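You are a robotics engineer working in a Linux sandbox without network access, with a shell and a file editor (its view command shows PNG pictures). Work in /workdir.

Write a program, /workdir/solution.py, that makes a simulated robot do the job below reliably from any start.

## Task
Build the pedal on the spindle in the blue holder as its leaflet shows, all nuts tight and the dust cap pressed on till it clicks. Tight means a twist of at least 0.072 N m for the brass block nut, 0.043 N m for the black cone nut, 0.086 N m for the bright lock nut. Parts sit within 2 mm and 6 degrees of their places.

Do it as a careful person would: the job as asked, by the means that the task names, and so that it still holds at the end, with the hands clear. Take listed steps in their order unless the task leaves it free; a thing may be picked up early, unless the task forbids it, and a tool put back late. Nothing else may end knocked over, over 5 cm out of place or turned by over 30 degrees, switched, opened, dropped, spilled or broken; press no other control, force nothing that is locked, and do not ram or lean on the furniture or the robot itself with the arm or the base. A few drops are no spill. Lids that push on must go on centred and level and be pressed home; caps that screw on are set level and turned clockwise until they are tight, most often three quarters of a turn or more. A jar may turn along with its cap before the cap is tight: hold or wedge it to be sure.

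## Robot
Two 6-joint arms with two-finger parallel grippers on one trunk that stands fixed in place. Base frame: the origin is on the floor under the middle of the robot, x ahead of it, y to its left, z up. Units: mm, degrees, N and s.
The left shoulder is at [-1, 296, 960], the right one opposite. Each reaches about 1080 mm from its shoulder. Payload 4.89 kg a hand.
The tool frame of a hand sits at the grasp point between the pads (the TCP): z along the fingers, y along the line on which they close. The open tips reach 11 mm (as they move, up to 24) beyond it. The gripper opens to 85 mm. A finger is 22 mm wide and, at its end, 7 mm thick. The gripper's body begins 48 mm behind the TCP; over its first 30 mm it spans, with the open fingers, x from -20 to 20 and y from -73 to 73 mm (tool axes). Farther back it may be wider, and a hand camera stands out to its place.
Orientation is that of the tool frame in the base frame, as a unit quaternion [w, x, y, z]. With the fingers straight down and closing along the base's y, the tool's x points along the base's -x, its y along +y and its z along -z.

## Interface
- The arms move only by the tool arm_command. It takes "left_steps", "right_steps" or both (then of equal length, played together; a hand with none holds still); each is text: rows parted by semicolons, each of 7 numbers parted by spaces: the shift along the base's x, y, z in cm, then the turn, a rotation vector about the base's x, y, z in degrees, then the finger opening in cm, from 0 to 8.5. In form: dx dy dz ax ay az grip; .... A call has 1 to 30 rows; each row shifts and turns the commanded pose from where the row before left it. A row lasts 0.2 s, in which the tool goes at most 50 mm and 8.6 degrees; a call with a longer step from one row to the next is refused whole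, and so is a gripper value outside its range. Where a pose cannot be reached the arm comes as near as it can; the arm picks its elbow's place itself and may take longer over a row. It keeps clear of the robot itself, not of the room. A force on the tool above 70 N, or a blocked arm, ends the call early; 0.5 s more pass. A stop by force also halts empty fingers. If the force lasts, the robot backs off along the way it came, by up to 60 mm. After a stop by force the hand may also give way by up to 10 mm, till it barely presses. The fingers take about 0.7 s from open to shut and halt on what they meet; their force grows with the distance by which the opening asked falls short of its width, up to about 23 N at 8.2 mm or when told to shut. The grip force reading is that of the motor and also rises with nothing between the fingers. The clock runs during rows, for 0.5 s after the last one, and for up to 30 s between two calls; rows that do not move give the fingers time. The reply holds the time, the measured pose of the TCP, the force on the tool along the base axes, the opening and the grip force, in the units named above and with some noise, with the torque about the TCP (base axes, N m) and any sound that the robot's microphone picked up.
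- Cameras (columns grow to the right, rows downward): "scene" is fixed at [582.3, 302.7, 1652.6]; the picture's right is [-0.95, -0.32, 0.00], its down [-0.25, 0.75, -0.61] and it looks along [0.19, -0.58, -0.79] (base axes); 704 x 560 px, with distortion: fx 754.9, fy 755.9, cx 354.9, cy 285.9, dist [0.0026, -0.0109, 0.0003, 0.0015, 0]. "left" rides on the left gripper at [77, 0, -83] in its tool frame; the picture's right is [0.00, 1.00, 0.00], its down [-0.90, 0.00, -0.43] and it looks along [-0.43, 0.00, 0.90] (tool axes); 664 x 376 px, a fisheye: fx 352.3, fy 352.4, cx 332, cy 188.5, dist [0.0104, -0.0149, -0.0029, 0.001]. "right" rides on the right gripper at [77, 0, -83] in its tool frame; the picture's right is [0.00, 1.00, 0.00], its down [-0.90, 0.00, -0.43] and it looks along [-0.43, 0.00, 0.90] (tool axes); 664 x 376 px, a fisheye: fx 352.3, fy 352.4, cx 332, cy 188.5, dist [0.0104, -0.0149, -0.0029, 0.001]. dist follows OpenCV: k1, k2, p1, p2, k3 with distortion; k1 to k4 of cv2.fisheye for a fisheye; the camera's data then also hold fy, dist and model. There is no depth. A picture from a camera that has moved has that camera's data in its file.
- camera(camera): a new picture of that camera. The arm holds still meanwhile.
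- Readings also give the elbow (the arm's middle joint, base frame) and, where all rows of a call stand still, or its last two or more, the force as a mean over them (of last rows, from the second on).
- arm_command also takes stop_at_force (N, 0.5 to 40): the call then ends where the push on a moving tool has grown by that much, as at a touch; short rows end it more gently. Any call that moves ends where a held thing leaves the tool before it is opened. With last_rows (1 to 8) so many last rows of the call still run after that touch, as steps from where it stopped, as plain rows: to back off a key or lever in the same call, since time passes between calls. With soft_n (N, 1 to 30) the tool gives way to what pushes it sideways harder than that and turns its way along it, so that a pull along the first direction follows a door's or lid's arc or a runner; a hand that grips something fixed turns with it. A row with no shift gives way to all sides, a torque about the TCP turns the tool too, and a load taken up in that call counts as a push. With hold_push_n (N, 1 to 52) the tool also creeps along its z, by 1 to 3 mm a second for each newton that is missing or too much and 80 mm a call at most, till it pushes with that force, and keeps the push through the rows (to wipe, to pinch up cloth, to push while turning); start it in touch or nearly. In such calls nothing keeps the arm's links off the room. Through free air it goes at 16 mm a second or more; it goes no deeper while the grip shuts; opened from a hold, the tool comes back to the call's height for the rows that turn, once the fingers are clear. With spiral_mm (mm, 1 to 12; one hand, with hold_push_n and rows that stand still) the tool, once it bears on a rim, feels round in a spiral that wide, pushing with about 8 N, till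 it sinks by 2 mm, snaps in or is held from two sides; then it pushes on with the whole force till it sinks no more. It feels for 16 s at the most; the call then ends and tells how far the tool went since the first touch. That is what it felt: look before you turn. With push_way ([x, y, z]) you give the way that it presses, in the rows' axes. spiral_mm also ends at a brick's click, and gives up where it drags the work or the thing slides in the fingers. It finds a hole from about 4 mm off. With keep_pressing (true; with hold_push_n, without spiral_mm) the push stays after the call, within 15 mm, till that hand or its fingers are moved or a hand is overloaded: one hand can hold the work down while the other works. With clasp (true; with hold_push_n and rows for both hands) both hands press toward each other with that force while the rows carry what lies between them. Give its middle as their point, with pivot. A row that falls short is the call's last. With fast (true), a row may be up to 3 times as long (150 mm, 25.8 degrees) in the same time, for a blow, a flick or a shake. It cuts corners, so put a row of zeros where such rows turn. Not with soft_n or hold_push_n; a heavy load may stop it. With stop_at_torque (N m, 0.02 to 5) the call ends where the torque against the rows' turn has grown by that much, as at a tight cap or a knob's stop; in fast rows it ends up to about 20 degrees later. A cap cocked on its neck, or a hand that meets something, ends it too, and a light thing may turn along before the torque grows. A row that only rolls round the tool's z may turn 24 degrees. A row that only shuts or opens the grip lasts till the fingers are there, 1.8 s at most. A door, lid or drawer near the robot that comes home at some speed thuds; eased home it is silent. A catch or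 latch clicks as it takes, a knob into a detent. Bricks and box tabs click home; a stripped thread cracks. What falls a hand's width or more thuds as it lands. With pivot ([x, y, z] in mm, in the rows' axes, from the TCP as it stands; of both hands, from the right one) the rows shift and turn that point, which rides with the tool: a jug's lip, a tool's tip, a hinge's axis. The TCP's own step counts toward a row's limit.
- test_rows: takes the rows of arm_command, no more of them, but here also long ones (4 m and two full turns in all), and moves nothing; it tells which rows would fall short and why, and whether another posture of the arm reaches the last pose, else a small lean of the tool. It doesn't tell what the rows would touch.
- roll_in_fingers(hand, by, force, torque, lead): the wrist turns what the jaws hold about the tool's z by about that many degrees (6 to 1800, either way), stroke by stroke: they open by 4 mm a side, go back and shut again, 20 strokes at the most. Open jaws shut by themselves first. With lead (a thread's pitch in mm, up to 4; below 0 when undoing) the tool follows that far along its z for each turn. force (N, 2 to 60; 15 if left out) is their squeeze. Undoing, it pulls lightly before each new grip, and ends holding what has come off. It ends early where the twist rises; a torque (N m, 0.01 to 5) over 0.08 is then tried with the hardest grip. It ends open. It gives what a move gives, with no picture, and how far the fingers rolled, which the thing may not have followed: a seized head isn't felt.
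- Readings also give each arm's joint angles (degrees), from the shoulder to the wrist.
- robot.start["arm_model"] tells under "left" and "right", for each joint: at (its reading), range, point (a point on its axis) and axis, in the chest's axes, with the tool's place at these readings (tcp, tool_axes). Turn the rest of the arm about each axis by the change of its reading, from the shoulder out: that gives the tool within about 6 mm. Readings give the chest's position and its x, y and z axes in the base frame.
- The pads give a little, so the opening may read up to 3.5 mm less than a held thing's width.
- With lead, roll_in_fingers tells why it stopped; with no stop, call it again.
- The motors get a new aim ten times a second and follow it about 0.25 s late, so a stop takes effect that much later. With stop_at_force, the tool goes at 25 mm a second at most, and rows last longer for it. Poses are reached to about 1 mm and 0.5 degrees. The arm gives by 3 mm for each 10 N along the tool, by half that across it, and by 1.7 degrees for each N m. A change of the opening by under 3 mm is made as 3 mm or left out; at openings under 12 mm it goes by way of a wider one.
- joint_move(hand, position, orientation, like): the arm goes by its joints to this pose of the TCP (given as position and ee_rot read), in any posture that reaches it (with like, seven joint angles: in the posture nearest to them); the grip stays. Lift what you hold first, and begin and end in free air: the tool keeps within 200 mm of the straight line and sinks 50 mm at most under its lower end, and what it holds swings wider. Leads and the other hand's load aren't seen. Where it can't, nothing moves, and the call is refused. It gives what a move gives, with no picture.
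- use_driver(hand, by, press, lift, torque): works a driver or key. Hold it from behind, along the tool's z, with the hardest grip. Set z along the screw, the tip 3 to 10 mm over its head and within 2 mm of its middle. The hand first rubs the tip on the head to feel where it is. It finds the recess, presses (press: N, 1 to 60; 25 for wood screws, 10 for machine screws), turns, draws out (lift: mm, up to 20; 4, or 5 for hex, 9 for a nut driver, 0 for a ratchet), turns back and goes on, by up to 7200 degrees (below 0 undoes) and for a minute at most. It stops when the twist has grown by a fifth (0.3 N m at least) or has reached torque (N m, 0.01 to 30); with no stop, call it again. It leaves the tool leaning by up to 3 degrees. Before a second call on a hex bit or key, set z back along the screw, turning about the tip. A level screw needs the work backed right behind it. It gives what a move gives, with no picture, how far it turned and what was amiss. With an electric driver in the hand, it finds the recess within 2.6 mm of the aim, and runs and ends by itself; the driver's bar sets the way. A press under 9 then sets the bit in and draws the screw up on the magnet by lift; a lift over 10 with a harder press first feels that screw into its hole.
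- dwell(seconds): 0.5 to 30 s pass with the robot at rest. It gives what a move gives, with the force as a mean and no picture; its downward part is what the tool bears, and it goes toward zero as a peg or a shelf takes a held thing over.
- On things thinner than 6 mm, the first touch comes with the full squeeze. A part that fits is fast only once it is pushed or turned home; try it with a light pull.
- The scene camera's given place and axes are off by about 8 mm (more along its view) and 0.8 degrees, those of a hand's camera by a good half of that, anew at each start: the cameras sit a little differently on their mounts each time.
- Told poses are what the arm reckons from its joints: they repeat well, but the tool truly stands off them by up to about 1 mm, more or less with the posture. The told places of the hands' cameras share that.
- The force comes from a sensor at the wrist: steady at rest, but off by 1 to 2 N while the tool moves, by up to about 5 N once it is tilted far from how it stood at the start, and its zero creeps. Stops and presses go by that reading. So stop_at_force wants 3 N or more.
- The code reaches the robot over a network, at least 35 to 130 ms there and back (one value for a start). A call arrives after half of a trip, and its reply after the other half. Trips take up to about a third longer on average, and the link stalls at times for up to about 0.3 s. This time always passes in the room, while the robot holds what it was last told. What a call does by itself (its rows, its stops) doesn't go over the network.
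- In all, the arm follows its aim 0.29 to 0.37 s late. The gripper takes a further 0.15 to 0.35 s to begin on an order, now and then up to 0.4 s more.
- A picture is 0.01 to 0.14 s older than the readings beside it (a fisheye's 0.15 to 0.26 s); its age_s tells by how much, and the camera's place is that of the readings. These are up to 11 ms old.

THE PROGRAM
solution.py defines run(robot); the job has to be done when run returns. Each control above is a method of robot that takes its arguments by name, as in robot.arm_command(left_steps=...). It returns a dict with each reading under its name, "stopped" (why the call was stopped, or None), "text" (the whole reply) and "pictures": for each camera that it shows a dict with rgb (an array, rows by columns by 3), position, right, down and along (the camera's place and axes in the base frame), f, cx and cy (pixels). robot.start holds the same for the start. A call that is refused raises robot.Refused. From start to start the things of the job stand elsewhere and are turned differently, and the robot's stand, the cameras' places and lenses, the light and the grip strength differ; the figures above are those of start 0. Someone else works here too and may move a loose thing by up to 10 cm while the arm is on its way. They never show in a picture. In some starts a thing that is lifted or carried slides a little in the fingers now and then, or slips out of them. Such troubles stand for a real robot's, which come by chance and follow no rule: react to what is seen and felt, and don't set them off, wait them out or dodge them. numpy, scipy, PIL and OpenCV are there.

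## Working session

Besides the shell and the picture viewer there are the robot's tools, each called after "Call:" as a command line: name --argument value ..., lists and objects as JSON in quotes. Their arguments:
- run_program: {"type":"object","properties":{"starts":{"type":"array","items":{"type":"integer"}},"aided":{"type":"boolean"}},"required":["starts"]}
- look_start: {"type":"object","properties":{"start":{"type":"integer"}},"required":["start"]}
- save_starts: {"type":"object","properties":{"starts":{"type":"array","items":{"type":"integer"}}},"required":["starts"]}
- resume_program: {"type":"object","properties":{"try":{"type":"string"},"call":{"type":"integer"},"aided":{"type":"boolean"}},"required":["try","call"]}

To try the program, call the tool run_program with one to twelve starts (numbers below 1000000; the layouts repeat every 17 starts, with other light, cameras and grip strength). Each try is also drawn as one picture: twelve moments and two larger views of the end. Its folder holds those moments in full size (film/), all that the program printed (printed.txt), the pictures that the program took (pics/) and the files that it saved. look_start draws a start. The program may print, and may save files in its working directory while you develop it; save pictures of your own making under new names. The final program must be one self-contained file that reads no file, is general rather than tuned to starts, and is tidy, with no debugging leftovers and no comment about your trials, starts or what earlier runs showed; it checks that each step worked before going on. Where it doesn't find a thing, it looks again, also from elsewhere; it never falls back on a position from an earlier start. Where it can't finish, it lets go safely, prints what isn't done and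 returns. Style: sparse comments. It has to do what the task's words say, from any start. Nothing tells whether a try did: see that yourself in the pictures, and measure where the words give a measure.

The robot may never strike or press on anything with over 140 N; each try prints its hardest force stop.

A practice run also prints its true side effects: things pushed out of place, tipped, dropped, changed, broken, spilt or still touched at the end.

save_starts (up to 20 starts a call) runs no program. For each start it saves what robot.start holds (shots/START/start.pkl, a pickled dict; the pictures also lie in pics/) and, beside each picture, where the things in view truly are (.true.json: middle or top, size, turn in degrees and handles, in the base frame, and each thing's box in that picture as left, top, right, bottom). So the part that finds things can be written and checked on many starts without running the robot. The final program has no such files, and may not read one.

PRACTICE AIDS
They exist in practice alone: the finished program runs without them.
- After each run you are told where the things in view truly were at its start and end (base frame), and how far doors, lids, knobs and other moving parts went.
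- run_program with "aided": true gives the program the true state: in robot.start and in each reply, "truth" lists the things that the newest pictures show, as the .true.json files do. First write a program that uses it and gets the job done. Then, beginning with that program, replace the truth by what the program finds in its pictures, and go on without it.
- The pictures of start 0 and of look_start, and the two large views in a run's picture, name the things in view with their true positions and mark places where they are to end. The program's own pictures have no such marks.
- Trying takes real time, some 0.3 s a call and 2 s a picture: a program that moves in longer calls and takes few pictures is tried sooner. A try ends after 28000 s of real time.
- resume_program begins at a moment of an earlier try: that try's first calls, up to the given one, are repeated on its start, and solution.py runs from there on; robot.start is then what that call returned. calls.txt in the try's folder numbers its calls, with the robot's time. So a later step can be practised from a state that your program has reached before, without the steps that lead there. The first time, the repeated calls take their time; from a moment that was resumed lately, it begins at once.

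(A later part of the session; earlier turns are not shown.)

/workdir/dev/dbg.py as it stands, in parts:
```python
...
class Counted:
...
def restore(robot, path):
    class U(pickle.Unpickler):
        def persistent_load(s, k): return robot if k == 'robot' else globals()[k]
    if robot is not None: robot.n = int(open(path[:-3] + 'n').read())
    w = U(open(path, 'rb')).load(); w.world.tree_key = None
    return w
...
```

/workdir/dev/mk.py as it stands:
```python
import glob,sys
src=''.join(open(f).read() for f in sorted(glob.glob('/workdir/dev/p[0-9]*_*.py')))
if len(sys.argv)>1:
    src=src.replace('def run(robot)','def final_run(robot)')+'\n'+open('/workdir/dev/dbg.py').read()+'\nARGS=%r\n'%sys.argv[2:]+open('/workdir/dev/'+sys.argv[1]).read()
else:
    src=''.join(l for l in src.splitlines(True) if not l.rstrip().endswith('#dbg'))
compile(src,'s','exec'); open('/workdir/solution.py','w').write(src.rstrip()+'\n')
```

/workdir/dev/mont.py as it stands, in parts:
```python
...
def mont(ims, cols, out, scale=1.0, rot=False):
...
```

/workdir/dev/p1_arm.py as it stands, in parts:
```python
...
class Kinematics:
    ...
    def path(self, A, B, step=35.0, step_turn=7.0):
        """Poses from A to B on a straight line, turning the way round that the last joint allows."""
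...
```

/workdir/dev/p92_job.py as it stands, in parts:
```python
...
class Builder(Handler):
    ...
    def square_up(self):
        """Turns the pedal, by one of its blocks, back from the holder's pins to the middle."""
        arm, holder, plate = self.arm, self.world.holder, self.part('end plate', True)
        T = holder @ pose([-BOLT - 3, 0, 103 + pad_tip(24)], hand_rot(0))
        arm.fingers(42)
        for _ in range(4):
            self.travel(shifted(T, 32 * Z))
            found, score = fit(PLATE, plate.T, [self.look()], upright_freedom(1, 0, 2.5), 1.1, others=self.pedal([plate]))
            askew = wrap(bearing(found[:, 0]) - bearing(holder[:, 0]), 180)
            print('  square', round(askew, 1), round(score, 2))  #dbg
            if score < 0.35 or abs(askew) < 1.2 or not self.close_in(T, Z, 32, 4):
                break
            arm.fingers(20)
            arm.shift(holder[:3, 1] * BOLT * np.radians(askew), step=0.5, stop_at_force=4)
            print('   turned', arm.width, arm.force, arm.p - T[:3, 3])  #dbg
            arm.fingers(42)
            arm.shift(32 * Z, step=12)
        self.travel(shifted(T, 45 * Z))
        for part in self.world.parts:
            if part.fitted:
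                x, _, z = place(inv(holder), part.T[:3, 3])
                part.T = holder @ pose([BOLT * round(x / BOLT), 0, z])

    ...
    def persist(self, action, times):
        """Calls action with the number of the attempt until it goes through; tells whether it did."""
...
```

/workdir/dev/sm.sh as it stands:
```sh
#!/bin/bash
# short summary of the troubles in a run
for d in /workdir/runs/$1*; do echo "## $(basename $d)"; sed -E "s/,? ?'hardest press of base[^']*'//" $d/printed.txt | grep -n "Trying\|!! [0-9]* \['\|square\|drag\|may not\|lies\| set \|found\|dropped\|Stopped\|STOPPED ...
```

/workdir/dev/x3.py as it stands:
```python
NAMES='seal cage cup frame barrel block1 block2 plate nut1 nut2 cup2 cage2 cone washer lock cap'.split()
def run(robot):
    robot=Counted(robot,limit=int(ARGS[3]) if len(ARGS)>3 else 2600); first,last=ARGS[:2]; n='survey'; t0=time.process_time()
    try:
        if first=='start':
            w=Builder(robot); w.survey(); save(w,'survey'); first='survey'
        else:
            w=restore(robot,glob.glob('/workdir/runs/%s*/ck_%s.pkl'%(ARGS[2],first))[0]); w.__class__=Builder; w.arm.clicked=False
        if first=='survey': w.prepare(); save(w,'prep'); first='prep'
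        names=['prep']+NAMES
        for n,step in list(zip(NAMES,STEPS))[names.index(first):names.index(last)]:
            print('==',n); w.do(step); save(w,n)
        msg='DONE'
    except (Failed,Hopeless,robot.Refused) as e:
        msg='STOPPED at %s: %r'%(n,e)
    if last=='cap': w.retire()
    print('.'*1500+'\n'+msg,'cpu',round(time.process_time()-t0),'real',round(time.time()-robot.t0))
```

Call:
resume_program --try "029_start20" --call 867

```text
start 20: the program ran to its end; ended at 1503 s after 53 calls; force stops 0; side effects: none; picture: runs/035_start20/film.png
truly, at the start (base frame, mm): dust seal middle [664.0, -631.0, 759.0], turned -92.0 degrees; ball cage middle [665.0, -566.0, 759.0], turned -92.0 degrees; ball cage middle [792.0, -504.0, 759.0], turned -92.0 degrees; pedal cup middle [727.0, -632.0, 762.0], turned -92.0 degrees; pedal cup middle [728.0, -567.0, 758.0], turned -92.0 degrees; pedal cage frame middle [858.0, -327.0, 790.0], turned 125.0 degrees; chrome barrel middle [729.0, -250.0, 792.0], turned -90.0 degrees; tread block middle [559.0, -463.0, 781.0], turned 144.0 degrees; tread block middle [854.0, -103.0, 790.0], turned 98.0 degrees; outer end plate middle [798.0, -153.0, 759.0], turned -90.0 degrees; spindle washer middle [789.0, -634.0, 758.0], turned -92.0 degrees; brass block nut middle [673.0, -123.0, 761.0], turned -90.0 degrees; brass block nut middle [673.0, -183.0, 761.0], turned -90.0 degrees; black cone nut middle [790.0, -569.0, 761.0], turned -92.0 degrees; bright lock nut middle [854.0, -626.0, 760.0], turned -92.0 degrees; black dust cap middle [599.0, -368.0, 752.0], turned 92.0 degrees
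truly, at the end (base frame, mm): dust seal middle [725.0, -365.0, 772.0], turned -92.0 degrees; ball cage middle [725.0, -365.0, 776.0], turned -91.0 degrees; pedal cup middle [725.0, -365.0, 779.0], turned -92.0 degrees; pedal cup middle [725.0, -365.0, 860.0], turned -90.0 degrees; pedal cage frame middle [726.0, -365.0, 824.0], turned 87.0 degrees; chrome barrel middle [725.0, -365.0, 820.0], turned -87.0 degrees; tread block middle [727.0, -340.0, 820.0], turned 89.0 degrees; tread block middle [724.0, -391.0, 820.0], turned 87.0 degrees; outer end plate middle [725.0, -365.0, 862.0], turned -93.0 degrees; brass block nut middle [727.0, -339.0, 868.0], turned 79.0 degrees; brass block nut middle [724.0, -391.0, 868.0], turned -112.0 degrees; black cone nut middle [725.0, -365.0, 871.0], turned -89.0 degrees; bright lock nut middle [725.0, -365.0, 880.0], turned -86.0 degrees; black dust cap middle [725.0, -365.0, 877.0], turned 91.0 degrees; block board middle [773.0, -188.0, 754.0], turned -90.0 degrees; bearing board middle [760.0, -568.0, 750.0], turned -92.0 degrees
== cap
  inspect dust cap [ 598.15 -367.48  752.15] [ 0.    0.14 -0.18] tilt 0.0 [0.65, 0.4] 0.64
  choose dust cap 336 (0.0, 25.8, 'pitch', 0, 'on pad', array([ 0. ,  0. , -7.1]), 90, 35.8, array([0., 0., 1.]))
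  pre dust cap [-0.17  0.12  0.  ] 0.67
  width 26.4 25.8 [ 0.72  0.06 -0.07] [1.39 0.   0.88]
  inhand [ 0.12 -0.03 -0.  ] [-0.1 -0. ] 0.57 [ 1.03  0.03 -1.23] [0.5 0. ] 0.57
  rod 28 [0.19 1.11] 0.67
  lower 125.9 end 126.0 [ 0.36 -0.63] [ 0.8 -0.5  3.9]
  cap True [0.02 0.13 0.13]
  press 18 [ 0.62  0.33 -0.4 ] [-1.48  0.08 15.4 ]
  !! 909 ['heard: snap']
  press 30 [ 0.22  0.23 -1.4 ] [-5.27 -0.31 27.61]
  seat dust cap [ 0.13 -0.84 -2.08] 0.0 0.6
CK cap call 918 1499.4
............................................................................................................................................................................................................................................................................................................................................................................................................................................................................................................................................................................................................................................................................................................................................................................................................................................................................................................................................................................................................................................................................................................................................................................................................................................................................................................................................................................................................................................................................................................................................................
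DONE cpu 4 real 100
```

```bash
cd /workdir/runs/035_start20; head -30 printed.txt | cut -c1-150; cat /tmp/plan_*.txt
```

```text
== cap
  inspect dust cap [ 598.15 -367.48  752.15] [ 0.    0.14 -0.18] tilt 0.0 [0.65, 0.4] 0.64
  choose dust cap 336 (0.0, 25.8, 'pitch', 0, 'on pad', array([ 0. ,  0. , -7.1]), 90, 35.8, array([0., 0., 1.]))
  pre dust cap [-0.17  0.12  0.  ] 0.67
  width 26.4 25.8 [ 0.72  0.06 -0.07] [1.39 0.   0.88]
  inhand [ 0.12 -0.03 -0.  ] [-0.1 -0. ] 0.57 [ 1.03  0.03 -1.23] [0.5 0. ] 0.57
  rod 28 [0.19 1.11] 0.67
  lower 125.9 end 126.0 [ 0.36 -0.63] [ 0.8 -0.5  3.9]
  cap True [0.02 0.13 0.13]
  press 18 [ 0.62  0.33 -0.4 ] [-1.48  0.08 15.4 ]
  !! 909 ['heard: snap']
  press 30 [ 0.22  0.23 -1.4 ] [-5.27 -0.31 27.61]
  seat dust cap [ 0.13 -0.84 -2.08] 0.0 0.6
CK cap call 918 1499.4
......................................................................................................................................................
DONE cpu 4 real 100
0 107s pre tread block [-108 w24.6 x26 d-6 l35] put179>179^0 | block@0 [-34 w21.6 x-10 d-5 l35] put0>0^0 [0 w24.6 x0 d-5 l0]
1 234s pre tread block !NONE | block@87 DRAG l0 [-65 w24.6 x-25 d-9 l22] d3
2 45s 
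4 34s frame@91 [31 w57.6 x-11 d7 l60]
14 104s pre tread block [-137 w24.6 x-17 d15 l48] put179>179^0 | frame@94 [59 w57.6 x-13 d5 l36] put1>0^0 [0 w57.6 x0 d-11 l0]
15 64s pre tread block [61 w24.6 x0 d9 l22] put1>0^-0 | pre dust cap [-89 w25.8 x-3 d9 l0] put23>0^0
16 76s frame@98 [-88 w57.6 x-15 d3 l11] put16>14^0 [-4 w57.6 x-1 d-1 l10]
5 113s pre tread block [67 w24.6 x14 d-10 l22] put0>0^0 | frame@69 [59 w57.6 x9 d4 l13] put0>0^0 [0 w57.6 x0 d-11 l0]
7 67s 
8 89s pre tread block [111 w21.6 x16 d9 l22] put179>179^0 | frame@89 [-67 w5.6 x-0 d2 l24] put0>0^0 [0 w57.6 x0 d-11 l0]
9 84s 
10 67s 
11 78s 
```

```bash
cd /workdir/dev; cat > x5.py <<'E'
def run(robot):
    robot=Counted(robot,limit=120)
    w=restore(robot,glob.glob('/workdir/runs/029_start20/ck_lock.pkl')[0]); w.__class__=Builder; w.arm.clicked=False
    print(w.persist(lambda attempt: w.square_up(), 2))
    print('.'*1500)
E
python mk.py x5.py
```

```text
(no output)
```

Call:
resume_program --try "029_start20" --call 867

```text
start 20: the program ran to its end; ended at 1475 s after 42 calls; force stops 0; side effects: none; picture: runs/036_start20/film.png
truly, at the start (base frame, mm): dust seal middle [664.0, -631.0, 759.0], turned -92.0 degrees; ball cage middle [665.0, -566.0, 759.0], turned -92.0 degrees; ball cage middle [792.0, -504.0, 759.0], turned -92.0 degrees; pedal cup middle [727.0, -632.0, 762.0], turned -92.0 degrees; pedal cup middle [728.0, -567.0, 758.0], turned -92.0 degrees; pedal cage frame middle [858.0, -327.0, 790.0], turned 125.0 degrees; chrome barrel middle [729.0, -250.0, 792.0], turned -90.0 degrees; tread block middle [559.0, -463.0, 781.0], turned 144.0 degrees; tread block middle [854.0, -103.0, 790.0], turned 98.0 degrees; outer end plate middle [798.0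, -153.0, 759.0], turned -90.0 degrees; spindle washer middle [789.0, -634.0, 758.0], turned -92.0 degrees; brass block nut middle [673.0, -123.0, 761.0], turned -90.0 degrees; brass block nut middle [673.0, -183.0, 761.0], turned -90.0 degrees; black cone nut middle [790.0, -569.0, 761.0], turned -92.0 degrees; bright lock nut middle [854.0, -626.0, 760.0], turned -92.0 degrees; black dust cap middle [599.0, -368.0, 752.0], turned 92.0 degrees
truly, at the end (base frame, mm): ball cage middle [725.0, -364.0, 863.0], turned -89.0 degrees; pedal cup middle [725.0, -365.0, 860.0], turned -88.0 degrees; pedal cage frame middle [726.0, -365.0, 824.0], turned 89.0 degrees; chrome barrel middle [725.0, -365.0, 820.0], turned -87.0 degrees; tread block middle [726.0, -339.0, 820.0], turned 91.0 degrees; tread block middle [725.0, -391.0, 820.0], turned 89.0 degrees; outer end plate middle [725.0, -365.0, 862.0], turned -91.0 degrees; spindle washer middle [725.0, -365.0, 876.0], turned -98.0 degrees; brass block nut middle [726.0, -339.0, 868.0], turned 81.0 degrees; brass block nut middle [725.0, -391.0, 868.0], turned -110.0 degrees; black cone nut middle [725.0, -365.0, 871.0], turned -89.0 degrees; bright lock nut middle [725.0, -365.0, 880.0], turned -86.0 degrees; black dust cap middle [599.0, -368.0, 752.0], turned 92.0 degrees; bearing board middle [760.0, -568.0, 750.0], turned -92.0 degrees; block board middle [773.0, -188.0, 754.0], turned -90.0 degrees; pedal leaflet middle [1019.0, -365.0, 873.0], turned -90.0 degrees
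  square -3.0 0.64
   turned 25.7 [-0.6 -0.4  0.8] [0.83 0.33 0.44]
  square -1.6 0.67
   turned 25.2 [ 0.8 -1.4  0.8] [-0.07 -0.57  0.24]
  square -1.6 0.68
   turned 25.2 [0.8 0.  0.6] [ 0.63 -0.07  0.04]
  square -1.4 0.68
   turned 25.2 [ 0.8 -0.8  0.7] [ 0.13 -0.07 -0.66]
True
............................................................................................................................................................................................................................................................................................................................................................................................................................................................................................................................................................................................................................................................................................................................................................................................................................................................................................................................................................................................................................................................................................................................................................................................................................................................................................................................................................................................................................................................................................................................................................
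```

```bash
cd /workdir/runs/036_start20; head -30 printed.txt | cut -c1-150
```

```text
  square -3.0 0.64
   turned 25.7 [-0.6 -0.4  0.8] [0.83 0.33 0.44]
  square -1.6 0.67
   turned 25.2 [ 0.8 -1.4  0.8] [-0.07 -0.57  0.24]
  square -1.6 0.68
   turned 25.2 [0.8 0.  0.6] [ 0.63 -0.07  0.04]
  square -1.4 0.68
   turned 25.2 [ 0.8 -0.8  0.7] [ 0.13 -0.07 -0.66]
True
......................................................................................................................................................
```

```bash
cd /workdir/dev; sed -i 's/abs(askew) < 1.2 or/abs(askew) < 2 or/' p92_job.py; mkdir -p old/v6; cp p*_*.py old/v6/; python mk.py x3.py start cap
```

```text
(no output)
```

Call:
run_program --starts '[23,24,26,27,28,29,31,33]'

```text
start 23: the program ran to its end; ended at 1524 s after 923 calls; force stops 0; side effects: none; picture: runs/037_start23/film.png
truly, at the start (base frame, mm): dust seal middle [530.0, -642.0, 759.0], turned -90.0 degrees; ball cage middle [530.0, -577.0, 759.0], turned -90.0 degrees; ball cage middle [655.0, -511.0, 759.0], turned -90.0 degrees; pedal cup middle [593.0, -642.0, 762.0], turned -90.0 degrees; pedal cup middle [593.0, -577.0, 758.0], turned -90.0 degrees; pedal cage frame middle [812.0, -455.0, 790.0], turned 166.0 degrees; chrome barrel middle [715.0, -290.0, 792.0], turned -92.0 degrees; tread block middle [786.0, -399.0, 781.0], turned -37.0 degrees; tread block middle [546.0, -231.0, 781.0], turned -114.0 degrees; outer end plate middle [788.0, -196.0, 759.0], turned -92.0 degrees; spindle washer middle [655.0, -641.0, 758.0], turned -90.0 degrees; brass block nut middle [665.0, -161.0, 761.0], turned -92.0 degrees; brass block nut middle [662.0, -221.0, 761.0], turned -92.0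 degrees; black cone nut middle [655.0, -576.0, 761.0], turned -90.0 degrees; bright lock nut middle [720.0, -631.0, 760.0], turned -90.0 degrees; black dust cap middle [851.0, -391.0, 752.0], turned 140.0 degrees
truly, at the end (base frame, mm): dust seal middle [725.0, -415.0, 772.0], turned -72.0 degrees; ball cage middle [725.0, -415.0, 776.0], turned -93.0 degrees; pedal cup middle [725.0, -415.0, 779.0], turned -64.0 degrees; pedal cup middle [725.0, -415.0, 860.0], turned -89.0 degrees; pedal cage frame middle [725.0, -416.0, 824.0], turned 90.0 degrees; chrome barrel middle [725.0, -415.0, 820.0], turned -53.0 degrees; tread block middle [725.0, -390.0, 820.0], turned -92.0 degrees; tread block middle [725.0, -441.0, 820.0], turned -91.0 degrees; outer end plate middle [726.0, -416.0, 862.0], turned -90.0 degrees; brass block nut middle [725.0, -390.0, 868.0], turned -101.0 degrees; brass block nut middle [725.0, -442.0, 868.0], turned -122.0 degrees; black cone nut middle [725.0, -415.0, 871.0], turned -90.0 degrees; bright lock nut middle [725.0, -415.0, 880.0], turned -86.0 degrees; black dust cap middle [725.0, -415.0, 877.0], turned 138.0 degrees; bearing board middle [624.0, -577.0, 750.0], turned -90.0 degrees; block board middle [761.0, -229.0, 754.0], turned -92.0 degrees
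t [0.12 0.14 0.14 0.15 0.16 0.15 0.18] -0.003 12.0 12.0
  stroke 8 z 137.3 dz 0.0 24 True 12.0 [2.  2.  0.2] 0.18
   nut [0.24 0.03 0.57] 4.2 0.52
  twist [0.15 0.19 0.18] -0.01 12.0 12.0
  stroke 9 z 137.8 dz 0.0 10 True 12.0 [ 3.5  0.4 -0.7] 0.17
CK lock call 870 1437.9
== cap
  inspect dust cap [ 850.51 -390.4   751.75] [-0.49 -0.16  0.21] tilt 0.0 [0.59, 0.37, 0.6] 0.57
  choose dust cap 336 (0.0, 25.8, 'pitch', 0, 'on pad', array([ 0. ,  0. , -7.1]), 90, 35.8, array([0., 0., 1.]))
  pre dust cap [ 0.04 -0.27  0.  ] 0.6
  width 25.9 25.8 [-0.25 -0.03 -0.27] [-0.55 -0.33 -0.14]
  inhand [-0.04  0.81 -0.  ] [ 0.3 -0. ] 0.56 [-0.01  0.81 -0.06] [ 0.3 -0. ] 0.56
  rod 28 [-0.48  0.24] 0.77
  lower 125.9 end 126.0 [-0.23 -0.37] [-0.6 -0.8  0.4]
  cap True [0.61 0.09 0.33]
  press 18 [ 0.01 -0.01 -0.2 ] [-4.27  0.01 15.66]
  !! 912 ['heard: snap']
  press 30 [-0.79  0.29 -1.4 ] [-7.58 -0.01 28.02]
  seat dust cap [ 0.78 -0.26 -1.57] 0.0 0.59
CK cap call 921 1519.9
...............................................................................................................................................................................................................................................................................................................................................................................................................................................................................................................................................................................................................................................................................................................................................................................................................................................................................................................................................................................................................................................................................................................................................................................................................................................................................................................................................................................................................................................................................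.............................................................................
DONE cpu 75 real 2140

start 24: the program ran to its end; ended at 1662 s after 997 calls; force stops 0; side effects: none; picture: runs/037_start24/film.png
truly, at the start (base frame, mm): dust seal middle [715.0, -512.0, 759.0], turned -97.0 degrees; ball cage middle [723.0, -448.0, 759.0], turned -97.0 degrees; ball cage middle [855.0, -399.0, 759.0], turned -97.0 degrees; pedal cup middle [777.0, -520.0, 762.0], turned -97.0 degrees; pedal cup middle [785.0, -455.0, 758.0], turned -97.0 degrees; pedal cage frame middle [603.0, -56.0, 790.0], turned 177.0 degrees; chrome barrel middle [765.0, -156.0, 792.0], turned -90.0 degrees; tread block middle [615.0, -275.0, 781.0], turned 164.0 degrees; tread block middle [698.0, -297.0, 781.0], turned 112.0 degrees; outer end plate middle [836.0, -59.0, 759.0], turned -90.0 degrees; spindle washer middle [839.0, -528.0, 758.0], turned -97.0 degrees; brass block nut middle [711.0, -29.0, 761.0], turned -90.0 degrees; brass block nut middle [711.0, -89.0, 761.0], turned -90.0 degrees; black cone nut middle [847.0, -463.0, 761.0], turned -97.0 degrees; bright lock nut middle [904.0, -526.0, 760.0], turned -97.0 degrees; black dust cap middle [617.0, -188.0, 752.0], turned -58.0 degrees
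truly, at the end (base frame, mm): dust seal middle [775.0, -265.0, 772.0], turned -108.0 degrees; ball cage middle [775.0, -265.0, 776.0], turned -104.0 degrees; ball cage middle [775.0, -265.0, 863.0], turned -91.0 degrees; pedal cup middle [775.0, -265.0, 779.0], turned -91.0 degrees; pedal cup middle [775.0, -266.0, 860.0], turned -89.0 degrees; pedal cage frame middle [775.0, -266.0, 824.0], turned 88.0 degrees; chrome barrel middle [775.0, -265.0, 819.0], turned -90.0 degrees; tread block middle [776.0, -240.0, 820.0], turned 86.0 degrees; tread block middle [775.0, -291.0, 820.0], turned 87.0 degrees; outer end plate middle [775.0, -265.0, 862.0], turned 87.0 degrees; spindle washer middle [775.0, -264.0, 876.0], turned -101.0 degrees; brass block nut middle [774.0, -292.0, 868.0], turned 27.0 degrees; brass block nut middle [776.0, -240.0, 868.0], turned -106.0 degrees; black cone nut middle [775.0, -265.0, 871.0], turned -90.0 degrees; bright lock nut middle [775.0, -265.0, 880.0], turned -85.0 degrees; black dust cap middle [775.0, -266.0, 876.0], turned -38.0 degrees
9]
  !! 952 ['heard: snap']
  press 30 [ 0.48 -0.09 -0.8 ] [-5.12 -0.08 27.97]
  !! 953 ['heard: pop']
The dust cap did not stay home
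  cap True [-0.42 -0.29 -0.07]
  press 18 [0.28 0.51 0.1 ] [-2.44 -0.02 15.6 ]
  !! 968 ['heard: snap']
  press 30 [-0.12  0.31 -1.  ] [-5.81 -0.34 27.79]
  seat dust cap [ 0.18 -1.93 -2.41] 0.0 0.62
  seat dust cap [ 0.23 -2.23 -2.12] 0.0 0.54
Trying again: the dust cap is not in its place
Trying again: there is no place to look from
Trying again: there is no place to look from
Trying again: there is no place to look from
Trying again: there is no place to look from
Trying again: there is no place to look from
Trying again: there is no place to look from
Trying again: there is no place to look from
Trying again: there is no place to look from
Trying again: there is no place to look from
Trying again: there is no place to look from
Trying again: there is no place to look from
............................................................................................................................................................................................................................................................................................................................................................................................................................................................................................................................................................................................................................................................................................................................................................................................................................................................................................................................................................................................................................................................................................................................................................................................................................................................................................................................................................................................................................................................................................................................................................
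STOPPED at cap: Hopeless('the dust cap could not be fitted') cpu 72 real 2316

start 26: the program ran to its end; ended at 1543 s after 959 calls; force stops 0; side effects: none; picture: runs/037_start26/film.png
truly, at the start (base frame, mm): dust seal middle [547.0, -614.0, 759.0], turned -96.0 degrees; ball cage middle [554.0, -549.0, 759.0], turned -96.0 degrees; ball cage middle [685.0, -497.0, 759.0], turned -96.0 degrees; pedal cup middle [610.0, -620.0, 762.0], turned -96.0 degrees; pedal cup middle [617.0, -556.0, 758.0], turned -96.0 degrees; pedal cage frame middle [850.0, -341.0, 790.0], turned -151.0 degrees; chrome barrel middle [716.0, -246.0, 792.0], turned -94.0 degrees; tread block middle [597.0, -318.0, 781.0], turned -145.0 degrees; tread block middle [790.0, -417.0, 781.0], turned 26.0 degrees; outer end plate middle [792.0, -154.0, 759.0], turned -94.0 degrees; spindle washer middle [672.0, -627.0, 758.0], turned -96.0 degrees; brass block nut middle [669.0, -116.0, 761.0], turned -94.0 degrees; brass block nut middle [665.0, -176.0, 761.0], turned -94.0 degrees; black cone nut middle [679.0, -562.0, 761.0], turned -96.0 degrees; bright lock nut middle [737.0, -624.0, 760.0], turned -96.0 degrees; black dust cap middle [715.0, -204.0, 761.0], turned 27.0 degrees
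truly, at the end (base frame, mm): dust seal middle [725.0, -365.0, 772.0], turned -92.0 degrees; ball cage middle [725.0, -365.0, 776.0], turned -92.0 degrees; ball cage middle [724.0, -366.0, 863.0], turned -137.0 degrees; pedal cup middle [725.0, -365.0, 779.0], turned -92.0 degrees; pedal cup middle [725.0, -365.0, 860.0], turned -92.0 degrees; pedal cage frame middle [725.0, -366.0, 824.0], turned 89.0 degrees; chrome barrel middle [725.0, -365.0, 820.0], turned -92.0 degrees; tread block middle [725.0, -340.0, 820.0], turned -90.0 degrees; tread block middle [724.0, -391.0, 820.0], turned 89.0 degrees; outer end plate middle [725.0, -366.0, 862.0], turned -92.0 degrees; brass block nut middle [726.0, -340.0, 868.0], turned 22.0 degrees; brass block nut middle [724.0, -392.0, 868.0], turned -105.0 degrees; black cone nut middle [725.0, -365.0, 871.0], turned -91.0 degrees; bright lock nut middle [725.0, -365.0, 880.0], turned -70.0 degrees; black dust cap middle [725.0, -364.0, 878.0], turned 33.0 degrees; bearing board middle [647.0, -559.0, 750.0], turned -96.0 degrees
 lock call 889 1429.4
== cap
  inspect dust cap [ 714.4  -203.75  761.59] [-0.29 -0.33  0.  ] tilt 0.0 [0.65, 0.39] 0.64
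  choose dust cap 336 (0.0, 25.8, 'pitch', 0, 'on pad', array([ 0. ,  0. , -7.1]), 90, 35.8, array([0., 0., 1.]))
  pre dust cap [-0.11  0.17  0.  ] 0.69
  width 26.5 25.8 [ 0.12 -0.22 -0.11] [1.47 0.62 0.43]
  inhand [-0.37  0.61  0.  ] [0. 0.] 0.59 [-0.49  0.62  0.18] [-0.1 -0. ] 0.58
  rod 28 [0.16 0.51] 0.72
  lower 125.8 end 126.0 [ 0.03 -0.1 ] [1.4 0.2 0.5]
  cap True [ 0.11 -0.25 -0.07]
  press 18 [ 0.51 -0.25 -0.4 ] [-1.02  0.13 16.  ]
  !! 931 ['heard: snap']
  press 30 [ 0.21 -0.35 -1.2 ] [-4.99  0.26 28.46]
  !! 932 ['heard: pop']
The dust cap did not stay home
  cap True [-0.29 -0.05  0.13]
  press 18 [ 0.51 -0.05 -0.3 ] [-0.96  0.56 15.89]
  press 30 [ 0.61 -0.05 -0.5 ] [-3.93  0.3  28.64]
  !! 948 ['heard: snap']
  press 42 [ 0.11 -0.05 -1.1 ] [-6.68  0.31 40.15]
  seat dust cap [ 0.03 -0.1  -0.65] 0.0 0.61
CK cap call 957 1539.3
............................................................................................................................................................................................................................................................................................................................................................................................................................................................................................................................................................................................................................................................................................................................................................................................................................................................................................................................................................................................................................................................................................................................................................................................................................................................................................................................................................................................................................................................................................................................................................
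DONE cpu 73 real 2087

start 27: the program ran to its end; ended at 1848 s after 1133 calls; force stops 0; side effects: none; picture: runs/037_start27/film.png
truly, at the start (base frame, mm): dust seal middle [644.0, -526.0, 759.0], turned -91.0 degrees; ball cage middle [645.0, -461.0, 759.0], turned -91.0 degrees; ball cage middle [770.0, -398.0, 759.0], turned -91.0 degrees; pedal cup middle [707.0, -527.0, 762.0], turned -91.0 degrees; pedal cup middle [708.0, -462.0, 758.0], turned -91.0 degrees; pedal cage frame middle [646.0, -110.0, 790.0], turned -146.0 degrees; chrome barrel middle [795.0, -152.0, 792.0], turned -90.0 degrees; tread block middle [914.0, -6.0, 790.0], turned -35.0 degrees; tread block middle [921.0, -216.0, 781.0], turned 175.0 degrees; outer end plate middle [865.0, -55.0, 759.0], turned -90.0 degrees; spindle washer middle [769.0, -528.0, 758.0], turned -91.0 degrees; brass block nut middle [740.0, -25.0, 761.0], turned -90.0 degrees; brass block nut middle [740.0, -85.0, 761.0], turned -90.0 degrees; black cone nut middle [770.0, -463.0, 761.0], turned -91.0 degrees; bright lock nut middle [834.0, -518.0, 760.0], turned -91.0 degrees; black dust cap middle [984.0, -266.0, 752.0], turned 65.0 degrees
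truly, at the end (base frame, mm): dust seal middle [825.0, -265.0, 772.0], turned -89.0 degrees; ball cage middle [825.0, -265.0, 776.0], turned -44.0 degrees; ball cage middle [825.0, -265.0, 863.0], turned -113.0 degrees; pedal cup middle [825.0, -265.0, 779.0], turned -89.0 degrees; pedal cup middle [825.0, -265.0, 860.0], turned -88.0 degrees; pedal cage frame middle [825.0, -265.0, 824.0], turned 89.0 degrees; chrome barrel middle [825.0, -264.0, 820.0], turned -89.0 degrees; tread block middle [826.0, -238.0, 820.0], turned -91.0 degrees; tread block middle [825.0, -290.0, 820.0], turned -90.0 degrees; outer end plate middle [826.0, -265.0, 862.0], turned 89.0 degrees; spindle washer middle [825.0, -265.0, 876.0], turned -98.0 degrees; brass block nut middle [825.0, -291.0, 868.0], turned 68.0 degrees; brass block nut middle [826.0, -239.0, 868.0], turned -109.0 degrees; black cone nut middle [825.0, -265.0, 871.0], turned -90.0 degrees; bright lock nut middle [825.0, -265.0, 880.0], turned -91.0 degrees; black dust cap middle [825.0, -265.0, 877.0], turned 79.0 degrees
0.08 0.15 0.11 0.12] 0.01 12.0 12.0
  stroke 8 z 137.0 dz 0.0 24 True 12.0 [-0.5 -0.6 -0.1] 0.13
   nut [-0.05 -0.14  0.37] 3.1 0.68
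  twist [0.15 0.18 0.17 0.19 0.21] 0.0 12.0 12.4
  stroke 9 z 137.3 dz -0.1 17 True 12.4 [ 0.2  0.3 -0.5] 0.21
CK lock call 1079 1754.4
== cap
  inspect dust cap [ 984.18 -265.42  752.45] [-0.43  0.04  0.13] tilt 0.0 [0.55, 0.36, 0.56] 0.55
  choose dust cap 336 (1.6, 25.8, 'pitch', 15, 'on pad', array([ 0.5, -0. , -4.6]), 75, 35.8, array([0., 0., 1.]))
  pre dust cap [-0.11 -0.09  0.  ] 0.66
  width 26.0 25.8 [ 0.07 -0.11 -0.41] [-0.84  0.38  0.07]
  inhand [-0.16  0.17 -0.  ] [ 0.1 -0. ] 0.6 [-0.19  0.16  0.02] [ 0. -0.] 0.6
  rod 28 [-0.13  0.29] 0.65
  lower 126.2 end 126.0 [-0.1  -0.14] [-0.4  0.7  0.6]
  cap True [-0.76 -0.52  0.33]
  !! 1121 ['heard: snap']
  press 18 [ 0.24 -0.12 -1.1 ] [-3.75 -0.69 15.02]
  press 30 [ 0.24 -0.12 -1.3 ] [-7.13 -1.14 28.57]
  seat dust cap [ 0.28 -0.45 -1.42] 0.0 0.62
CK cap call 1131 1843.8
............................................................................................................................................................................................................................................................................................................................................................................................................................................................................................................................................................................................................................................................................................................................................................................................................................................................................................................................................................................................................................................................................................................................................................................................................................................................................................................................................................................................................................................................................................................................................................
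DONE cpu 98 real 2346

start 28: the program ran to its end; ended at 1562 s after 969 calls; force stops 0; side effects: none; picture: runs/037_start28/film.png
truly, at the start (base frame, mm): dust seal middle [670.0, -620.0, 759.0], turned -86.0 degrees; ball cage middle [665.0, -555.0, 759.0], turned -86.0 degrees; ball cage middle [786.0, -482.0, 759.0], turned -86.0 degrees; pedal cup middle [733.0, -616.0, 762.0], turned -86.0 degrees; pedal cup middle [728.0, -551.0, 758.0], turned -86.0 degrees; pedal cage frame middle [648.0, -300.0, 790.0], turned 174.0 degrees; chrome barrel middle [754.0, -256.0, 792.0], turned -90.0 degrees; tread block middle [605.0, -400.0, 781.0], turned -63.0 degrees; tread block middle [901.0, -395.0, 781.0], turned 124.0 degrees; outer end plate middle [824.0, -158.0, 759.0], turned -90.0 degrees; spindle washer middle [794.0, -612.0, 758.0], turned -86.0 degrees; brass block nut middle [698.0, -129.0, 761.0], turned -90.0 degrees; brass block nut middle [699.0, -189.0, 761.0], turned -90.0 degrees; black cone nut middle [790.0, -547.0, 761.0], turned -86.0 degrees; bright lock nut middle [859.0, -598.0, 760.0], turned -86.0 degrees; black dust cap middle [830.0, -348.0, 752.0], turned -2.0 degrees
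truly, at the end (base frame, mm): dust seal middle [775.0, -365.0, 772.0], turned -104.0 degrees; pedal cup middle [775.0, -365.0, 779.0], turned -90.0 degrees; pedal cup middle [775.0, -365.0, 860.0], turned -84.0 degrees; pedal cage frame middle [776.0, -365.0, 824.0], turned 91.0 degrees; chrome barrel middle [775.0, -366.0, 820.0], turned -92.0 degrees; tread block middle [775.0, -340.0, 820.0], turned -85.0 degrees; tread block middle [776.0, -391.0, 820.0], turned 91.0 degrees; outer end plate middle [775.0, -365.0, 862.0], turned -89.0 degrees; brass block nut middle [775.0, -340.0, 868.0], turned 77.0 degrees; brass block nut middle [776.0, -392.0, 868.0], turned -107.0 degrees; black cone nut middle [775.0, -365.0, 871.0], turned -90.0 degrees; black dust cap middle [775.0, -365.0, 877.0], turned -63.0 degrees; bearing board middle [760.0, -549.0, 750.0], turned -86.0 degrees; block board middle [799.0, -193.0, 754.0], turned -90.0 degrees
3 0.13 0.14 0.16 0.17 0.18] 0.0 12.2 12.2
  stroke 8 z 137.8 dz -0.1 24 True 12.2 [ 1.2  2.4 -0.8] 0.18
   nut [ 0.03  0.06 -0.41] 2.4 0.48
  twist [0.17 0.15 0.18 0.2 ] 0.017 12.2 12.2
  stroke 9 z 137.3 dz 0.0 14 True 12.2 [-0.6  0.2 -0.3] 0.22
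CK lock call 915 1453.3
== cap
  inspect dust cap [ 829.39 -347.7   752.25] [ 0.29  0.3  -0.03] tilt 0.0 [0.47, 0.36, 0.49] 0.46
  choose dust cap 336 (2.0, 25.8, 'pitch', 15, 'on pad', array([ 0.5,  0. , -4.6]), 150, 35.8, array([0., 0., 1.]))
  pre dust cap [-0.21 -0.39  0.  ] 0.61
  width 26.2 25.8 [ 0.29 -0.2  -0.31] [-0.75 -1.25 -0.46]
  inhand [-1.23  0.33  0.  ] [-0.8 -0. ] 0.64 [ 0.02  0.43 -1.24] [0.1 0. ] 0.56
  rod 28 [0.07 0.11] 0.62
  lower 125.7 end 126.0 [ 0.09 -0.61] [-0.3 -1.6 -1. ]
  cap True [-0.21 -0.49  0.43]
  press 18 [ 0.69 -0.19 -0.3 ] [-1.74  0.54 15.76]
  !! 958 ['heard: snap']
  press 30 [ 0.29 -0.49 -1.4 ] [-4.72 -0.98 28.32]
  seat dust cap [ 0.5   0.02 -2.38] 0.0 0.6
CK cap call 967 1558.6
............................................................................................................................................................................................................................................................................................................................................................................................................................................................................................................................................................................................................................................................................................................................................................................................................................................................................................................................................................................................................................................................................................................................................................................................................................................................................................................................................................................................................................................................................................................................................................
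DONE cpu 81 real 2252

start 29: the program ran to its end; ended at 1721 s after 1059 calls; force stops 0; side effects: none; picture: runs/037_start29/film.png
truly, at the start (base frame, mm): dust seal middle [592.0, -637.0, 759.0], turned -82.0 degrees; ball cage middle [583.0, -572.0, 759.0], turned -82.0 degrees; ball cage middle [698.0, -490.0, 759.0], turned -82.0 degrees; pedal cup middle [655.0, -628.0, 762.0], turned -82.0 degrees; pedal cup middle [645.0, -563.0, 758.0], turned -82.0 degrees; pedal cage frame middle [837.0, -344.0, 790.0], turned -62.0 degrees; chrome barrel middle [696.0, -246.0, 792.0], turned -91.0 degrees; tread block middle [564.0, -412.0, 781.0], turned 18.0 degrees; tread block middle [619.0, -289.0, 781.0], turned -169.0 degrees; outer end plate middle [769.0, -151.0, 759.0], turned -91.0 degrees; spindle washer middle [716.0, -619.0, 758.0], turned -82.0 degrees; brass block nut middle [644.0, -118.0, 761.0], turned -91.0 degrees; brass block nut middle [643.0, -178.0, 761.0], turned -91.0 degrees; black cone nut middle [707.0, -555.0, 761.0], turned -82.0 degrees; bright lock nut middle [779.0, -600.0, 760.0], turned -82.0 degrees; black dust cap middle [536.0, -293.0, 752.0], turned 78.0 degrees
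truly, at the end (base frame, mm): dust seal middle [725.0, -365.0, 772.0], turned -88.0 degrees; ball cage middle [725.0, -365.0, 776.0], turned -63.0 degrees; pedal cup middle [725.0, -365.0, 779.0], turned -88.0 degrees; pedal cup middle [725.0, -365.0, 860.0], turned -79.0 degrees; pedal cage frame middle [725.0, -366.0, 824.0], turned -90.0 degrees; chrome barrel middle [725.0, -365.0, 820.0], turned -101.0 degrees; tread block middle [725.0, -392.0, 820.0], turned 90.0 degrees; tread block middle [725.0, -340.0, 820.0], turned -89.0 degrees; outer end plate middle [724.0, -366.0, 862.0], turned -90.0 degrees; brass block nut middle [725.0, -340.0, 868.0], turned 87.0 degrees; brass block nut middle [725.0, -392.0, 868.0], turned -106.0 degrees; black cone nut middle [725.0, -365.0, 871.0], turned -90.0 degrees; black dust cap middle [725.0, -365.0, 878.0], turned 78.0 degrees; bearing board middle [677.0, -559.0, 750.0], turned -82.0 degrees; block board middle [743.0, -186.0, 754.0], turned -91.0 degrees
-0.75] 3.1 0.59
  twist [0.17 0.15 0.17 0.2 ] 0.027 11.9 12.2
  stroke 9 z 136.6 dz 0.0 14 True 12.2 [0.  2.5 0.6] 0.23
CK lock call 1003 1631.4
== cap
  inspect dust cap [ 535.33 -292.84  752.55] [-0.06 -0.15 -0.36] tilt 0.0 [0.66, 0.4] 0.66
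  choose dust cap 336 (0.0, 25.8, 'pitch', 0, 'on pad', array([ 0. ,  0. , -7.1]), 90, 35.8, array([0., 0., 1.]))
  pre dust cap [ 0.04 -0.01  0.  ] 0.69
  width 25.5 25.8 [-0.37  0.46  0.33] [-0.04 -0.7   0.61]
  inhand [-0.11  0.24 -0.  ] [ 0.2 -0. ] 0.56 [-0.28  0.25  0.22] [ 0.1 -0. ] 0.56
  rod 28 [0.02 0.59] 0.71
  lower 127.6 end 126.0 [-0.15 -0.6 ] [ 0.4 -0.6  0.5]
   found 0 [0. 0.] -1.6
  lower 126.0 end 126.0 [-0.35 -0.8 ] [ 0.  -0.7  1. ]
  cap True [-0.48 -0.11  0.43]
  press 18 [ 1.02  0.49 -0.5 ] [-1.02 -0.1  15.62]
  press 30 [ 1.12  0.39 -0.7 ] [-3.51  0.17 28.62]
  !! 1048 ['heard: snap']
  press 42 [ 0.92  0.49 -1.3 ] [-6.82  0.59 40.24]
  seat dust cap [ 0.28 -0.43 -0.26] 0.0 0.62
CK cap call 1057 1717.3
............................................................................................................................................................................................................................................................................................................................................................................................................................................................................................................................................................................................................................................................................................................................................................................................................................................................................................................................................................................................................................................................................................................................................................................................................................................................................................................................................................................................................................................................................................................................................................
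DONE cpu 69 real 2778

start 31: the program ran to its end; ended at 1672 s after 1014 calls; force stops 0; side effects: none; picture: runs/037_start31/film.png
truly, at the start (base frame, mm): dust seal middle [566.0, -582.0, 759.0], turned -102.0 degrees; ball cage middle [580.0, -518.0, 759.0], turned -102.0 degrees; ball cage middle [716.0, -480.0, 759.0], turned -102.0 degrees; pedal cup middle [628.0, -595.0, 762.0], turned -102.0 degrees; pedal cup middle [642.0, -531.0, 758.0], turned -102.0 degrees; pedal cage frame middle [550.0, -380.0, 751.0], turned -109.0 degrees; chrome barrel middle [540.0, -299.0, 792.0], turned -69.0 degrees; tread block middle [774.0, -337.0, 781.0], turned 45.0 degrees; tread block middle [359.0, -217.0, 751.0], turned -88.0 degrees; outer end plate middle [570.0, -183.0, 759.0], turned -69.0 degrees; spindle washer middle [689.0, -607.0, 758.0], turned -102.0 degrees; brass block nut middle [443.0, -200.0, 761.0], turned -69.0 degrees; brass block nut middle [464.0, -256.0, 761.0], turned -69.0 degrees; black cone nut middle [702.0, -544.0, 761.0], turned -102.0 degrees; bright lock nut middle [754.0, -611.0, 760.0], turned -102.0 degrees; black dust cap middle [763.0, -386.0, 752.0], turned 74.0 degrees
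truly, at the end (base frame, mm): dust seal middle [675.0, -365.0, 772.0], turned -105.0 degrees; ball cage middle [676.0, -365.0, 776.0], turned -114.0 degrees; pedal cup middle [675.0, -365.0, 779.0], turned -105.0 degrees; pedal cup middle [675.0, -365.0, 860.0], turned -111.0 degrees; pedal cage frame middle [676.0, -365.0, 824.0], turned 90.0 degrees; chrome barrel middle [675.0, -365.0, 820.0], turned -76.0 degrees; tread block middle [676.0, -339.0, 820.0], turned 89.0 degrees; tread block middle [676.0, -391.0, 820.0], turned -90.0 degrees; outer end plate middle [675.0, -365.0, 862.0], turned -90.0 degrees; brass block nut middle [675.0, -339.0, 868.0], turned -147.0 degrees; brass block nut middle [675.0, -391.0, 868.0], turned -52.0 degrees; black cone nut middle [675.0, -365.0, 871.0], turned -90.0 degrees; black dust cap middle [675.0, -365.0, 876.0], turned 83.0 degrees; block board middle [559.0, -225.0, 754.0], turned -69.0 degrees; bearing board middle [673.0, -538.0, 750.0], turned -102.0 degrees; worn pulley middle [600.0, 195.0, 761.0], turned -90.0 degrees
7.1 dz -0.1 20 True 12.9 [0.5 0.4 1. ] 0.21
CK lock call 945 1549.1
== cap
  inspect dust cap [ 762.95 -386.55  752.15] [-0.07  0.38 -0.14] tilt 0.0 [0.64, 0.39] 0.64
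  choose dust cap 336 (0.0, 25.8, 'pitch', 0, 'on pad', array([ 0. ,  0. , -7.1]), 90, 35.8, array([0., 0., 1.]))
  pre dust cap [ 0.17 -0.08  0.  ] 0.62
  width 25.5 25.8 [0.18 0.03 0.63] [ 0.34  0.48 -0.05]
  inhand [0.29 0.   0.  ] [-0. -0.] 0.59 [ 2.88 -0.17 -2.49] [15.3  0.1] 0.5
  rod 28 [-0.07  1.02] 0.74
  lower 125.9 end 126.0 [ 0.08 -0.6 ] [ 0.6 -0.5  0.5]
  cap True [ 0.21 -0.03  0.03]
  press 18 [ 0.01 -0.43 -0.1 ] [-2.36  0.82 15.81]
  !! 987 ['heard: snap']
  press 30 [-0.29 -0.23 -0.7 ] [-4.89 -0.8  28.19]
  !! 988 ['heard: pop']
The dust cap did not stay home
  cap True [ 0.11  0.37 -0.27]
  press 18 [ 0.41 -0.23  0.2 ] [-2.13  1.24 15.73]
  !! 1003 ['heard: snap']
  press 30 [ 0.21 -0.03 -0.9 ] [-4.52  1.26 28.17]
  seat dust cap [ 0.12 -1.41 -1.94] 0.0 0.62
CK cap call 1012 1668.5
............................................................................................................................................................................................................................................................................................................................................................................................................................................................................................................................................................................................................................................................................................................................................................................................................................................................................................................................................................................................................................................................................................................................................................................................................................................................................................................................................................................................................................................................................................................................................................
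DONE cpu 90 real 2266

start 33: the program ran to its end; ended at 1925 s after 1230 calls; force stops 0; side effects: none; picture: runs/037_start33/film.png
truly, at the start (base frame, mm): dust seal middle [536.0, -561.0, 759.0], turned -110.0 degrees; ball cage middle [558.0, -500.0, 759.0], turned -110.0 degrees; ball cage middle [698.0, -482.0, 759.0], turned -110.0 degrees; pedal cup middle [595.0, -583.0, 762.0], turned -110.0 degrees; pedal cup middle [617.0, -522.0, 758.0], turned -110.0 degrees; pedal cage frame middle [873.0, -274.0, 751.0], turned 172.0 degrees; chrome barrel middle [695.0, -252.0, 792.0], turned -90.0 degrees; tread block middle [585.0, -267.0, 781.0], turned -8.0 degrees; tread block middle [855.0, -397.0, 781.0], turned -131.0 degrees; outer end plate middle [765.0, -155.0, 759.0], turned -90.0 degrees; spindle washer middle [653.0, -604.0, 758.0], turned -110.0 degrees; brass block nut middle [640.0, -125.0, 761.0], turned -90.0 degrees; brass block nut middle [640.0, -185.0, 761.0], turned -90.0 degrees; black cone nut middle [675.0, -543.0, 761.0], turned -110.0 degrees; bright lock nut middle [717.0, -617.0, 760.0], turned -110.0 degrees; black dust cap middle [828.0, -327.0, 752.0], turned 80.0 degrees
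truly, at the end (base frame, mm): dust seal middle [725.0, -365.0, 772.0], turned -96.0 degrees; pedal cup middle [726.0, -365.0, 779.0], turned -96.0 degrees; pedal cup middle [726.0, -365.0, 860.0], turned -92.0 degrees; pedal cage frame middle [726.0, -366.0, 824.0], turned 91.0 degrees; chrome barrel middle [725.0, -365.0, 820.0], turned -93.0 degrees; tread block middle [726.0, -391.0, 820.0], turned -91.0 degrees; tread block middle [725.0, -340.0, 820.0], turned -90.0 degrees; outer end plate middle [726.0, -366.0, 862.0], turned -89.0 degrees; brass block nut middle [725.0, -340.0, 868.0], turned -98.0 degrees; brass block nut middle [725.0, -392.0, 868.0], turned -92.0 degrees; black cone nut middle [725.0, -365.0, 871.0], turned -90.0 degrees; bright lock nut middle [725.0, -365.0, 880.0], turned -82.0 degrees; black dust cap middle [725.0, -365.0, 878.0], turned 86.0 degrees; bearing board middle [647.0, -533.0, 750.0], turned -110.0 degrees; block board middle [740.0, -190.0, 754.0], turned -90.0 degrees
] tilt 0.0 [0.59, 0.37, 0.58] 0.58
  choose dust cap 336 (0.0, 25.8, 'pitch', 0, 'on pad', array([ 0. ,  0. , -7.1]), 90, 35.8, array([0., 0., 1.]))
  pre dust cap [ 0.17 -0.1   0.  ] 0.66
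  width 26.0 25.8 [ 0.39  1.29 -0.07] [ 0.05  0.33 -0.05]
  inhand [0.77 0.23 0.  ] [0.3 0. ] 0.61 [ 0.97  0.23 -0.26] [0.7 0. ] 0.62
  rod 28 [0.25 0.86] 0.59
  lower 127.6 end 126.0 [-0.15  0.23] [-0.3  0.3 -0.4]
   found 0 [0. 0.] -2.0
  lower 125.6 end 126.0 [-0.45  0.43] [-0.6  0.1  0.7]
  cap True [ 0.03  0.61 -0.07]
  press 18 [ 0.33  0.31 -0.2 ] [-3.27  0.3  16.01]
  press 30 [ 0.43  0.31 -0.4 ] [-6.21  0.38 28.7 ]
  !! 1203 ['heard: snap']
  press 42 [-0.07  0.41 -1.  ] [-9.25  0.83 40.14]
  !! 1204 ['heard: pop']
The dust cap did not stay home
  cap True [-0.37  0.41  0.03]
  press 18 [-0.07 -0.39 -0.2 ] [-3.56  0.6  16.12]
  !! 1219 ['heard: snap']
  press 30 [-0.27 -0.19 -0.8 ] [-5.96  0.23 28.21]
  seat dust cap [-0.2  -0.63  0.46] 0.0 0.59
CK cap call 1228 1921.7
............................................................................................................................................................................................................................................................................................................................................................................................................................................................................................................................................................................................................................................................................................................................................................................................................................................................................................................................................................................................................................................................................................................................................................................................................................................................................................................................................................................................................................................................................................................................................................
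DONE cpu 90 real 2904
```

```bash
cd /workdir; dev/sm.sh 037 130 14; cat dev/mont.py; for s in 23 24 26 29 31 33; do ls runs/037_start$s/pics | tail -2 | tr '\n' ' '; ls runs/037_start$s/ov_* | tail -1; done
```

```text
## 037_start23
23:   found 0 [0. 0.] -3.7
34:   found 0 [0. 0.] -2.6
120:   found 0 [0. 0.] -1.9
146:  square -2.9 0.74
148:  square -0.1 0.72
## 037_start24
32:   found 0 [0. 0.] -3.7
44:   found 3 [-0.4   0.69] -3.1
144:  square -3.0 0.68
146:  square -1.8 0.68
231:  !! 920 ['heard: pop']
238:  !! 937 ['heard: pop']
244:  !! 953 ['heard: pop']
252:Trying again: the dust cap is not in its place
253:Trying again: there is no place to look from
254:Trying again: there is no place to look from
255:Trying again: there is no place to look from
256:Trying again: there is no place to look from
257:Trying again: there is no place to look from
258:Trying again: there is no place to look from
## 037_start26
42:   found 0 [0. 0.] -3.4
145:  square -2.9 0.72
147:  square -0.9 0.7
231:  !! 932 ['heard: pop']
## 037_start27
20:  !! 118 ['stopped in row 5 (right hand): the held thing left the tool; the commanded pose is now the measured one']
21:Trying again: the ball cage has left the fingers
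22:  dropped [(0.77, [664.0, -451.0, 751.0], 0.47), (0.36, [1178.0, 218.0, 736.0], 0.14), (0.24, [822.0, -263.0, 769.0], 0.4), (0.
75:  !! 388 ['heard: thud', 'stopped in row 10 (right hand): the held thing left the tool; the commanded pose is now the measured 
76:Trying again: the arm was stopped on its way
154:  square -3.7 0.7
156:  square -2.3 0.73
158:  square -1.0 0.73
## 037_start28
71:   found 9 [0.49 1.52] -3.9
142:  square -3.6 0.64
144:  square 0.0 0.64
162:   found 0 [0. 0.] -3.6
164:   found 5 [-0.4  -0.69] -2.6
189:   found 0 [0. 0.] -3.6
191:Trying again: the washer did not go down its rod
## 037_start29
24:  !! 135 ['stopped in row 1 (right hand): the held thing left the tool; the commanded pose is now the measured one']
52:   found 0 [0. 0.] -3.6
64:Trying again: the tread block did not go down its rod
68:   found 0 [0. 0.] -3.2
70:   found 1 [0.8 0. ] -3.8
72:   found 2 [0.4  0.69] -3.4
74:Trying again: the tread block did not go down its rod
76:  set True [-0.49 -0.41  3.31] tilt 1.0 0.0
165:  square -3.5 0.64
167:  square -0.5 0.63
208:   found 0 [0. 0.] -3.5
249:   found 0 [0. 0.] -1.6
## 037_start31
12:  set True [ 0.15  0.39 -0.82] tilt 0.0 0.0
49:  set True [ 0.22 -0.34 -0.05] tilt 0.0 0.0
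57:   found 1 [0.8 0. ] -2.6
156:  square -4.0 0.76
158:  square -2.2 0.71
160:  square -2.0 0.73
162:  square -1.6 0.73
246:  !! 988 ['heard: pop']
## 037_start33
41:  set True [ 0.01 -0.32 -0.16] tilt 17.0 15.0
49:   found 11 [-1.29  0.94] -3.1
51:Trying again: the frame did not go down its rod
55:   found 11 [-1.29  0.94] -3.6
57:Trying again: the frame did not go down its rod
59:  set True [-0.17 -2.19 30.12] tilt 0.0 0.0
86:   found 2 [0.4  0.69] -3.8
143:Trying again: the brass nut did not go down its rod
148:   found 14 [-0.49 -1.52] -3.8
173:   found 2 [0.4  0.69] -2.6
176:  square -2.7 0.68
178:  square 1.2 0.66
258:   found 0 [0. 0.] -2.0
265:  !! 1204 ['heard: pop']
import sys, cv2, numpy as np
def mont(ims, cols, out, scale=1.0, rot=False):
    ims=[cv2.imread(i) if isinstance(i,str) else i for i in ims]
    if rot: ims=[i[::-1,::-1] for i in ims]
    if scale!=1: ims=[cv2.resize(i,None,fx=scale,fy=scale,interpolation=cv2.INTER_CUBIC if scale>1 else cv2.INTER_AREA) for i in ims]
    h=max(i.shape[0] for i in ims); w=max(i.shape[1] for i in ims)
    rows=-(-len(ims)//cols)
    M=np.zeros((rows*h,cols*w,3),np.uint8)
    for k,i in enumerate(ims):
        if i.ndim==2: i=np.dstack([i]*3)
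        M[k//cols*h:k//cols*h+i.shape[0],k%cols*w:k%cols*w+i.shape[1]]=i
    cv2.imwrite(out,M)
if __name__=='__main__':
    mont(sys.argv[5:],int(sys.argv[2]),sys.argv[1],float(sys.argv[3]),sys.argv[4]=='r')
983_right.json 983_right.png runs/037_start23/ov_090.png
964_right.json 964_right.png runs/037_start24/ov_092.png
976_right.json 976_right.png runs/037_start26/ov_091.png
988_right.json 988_right.png runs/037_start29/ov_099.png
993_right.json 993_right.png runs/037_start31/ov_099.png
997_right.json 997_right.png runs/037_start33/ov_106.png
```

```bash
cd /workdir/runs; python - <<'E'
import sys,glob; sys.path.insert(0,'../dev')
from mont import *
ims=[]
for s in (23,24,31,26,29,33):
    f=sorted(glob.glob(f'037_start{s}/ov_*.png'))[-2:]
    for x in f:
        im=cv2.imread(x); cv2.putText(im,str(s),(300,20),0,.7,(0,255,255),2); ims.append(im)
mont(ims,4,'/tmp/caps.png')
E
```

```text
(no output)
```

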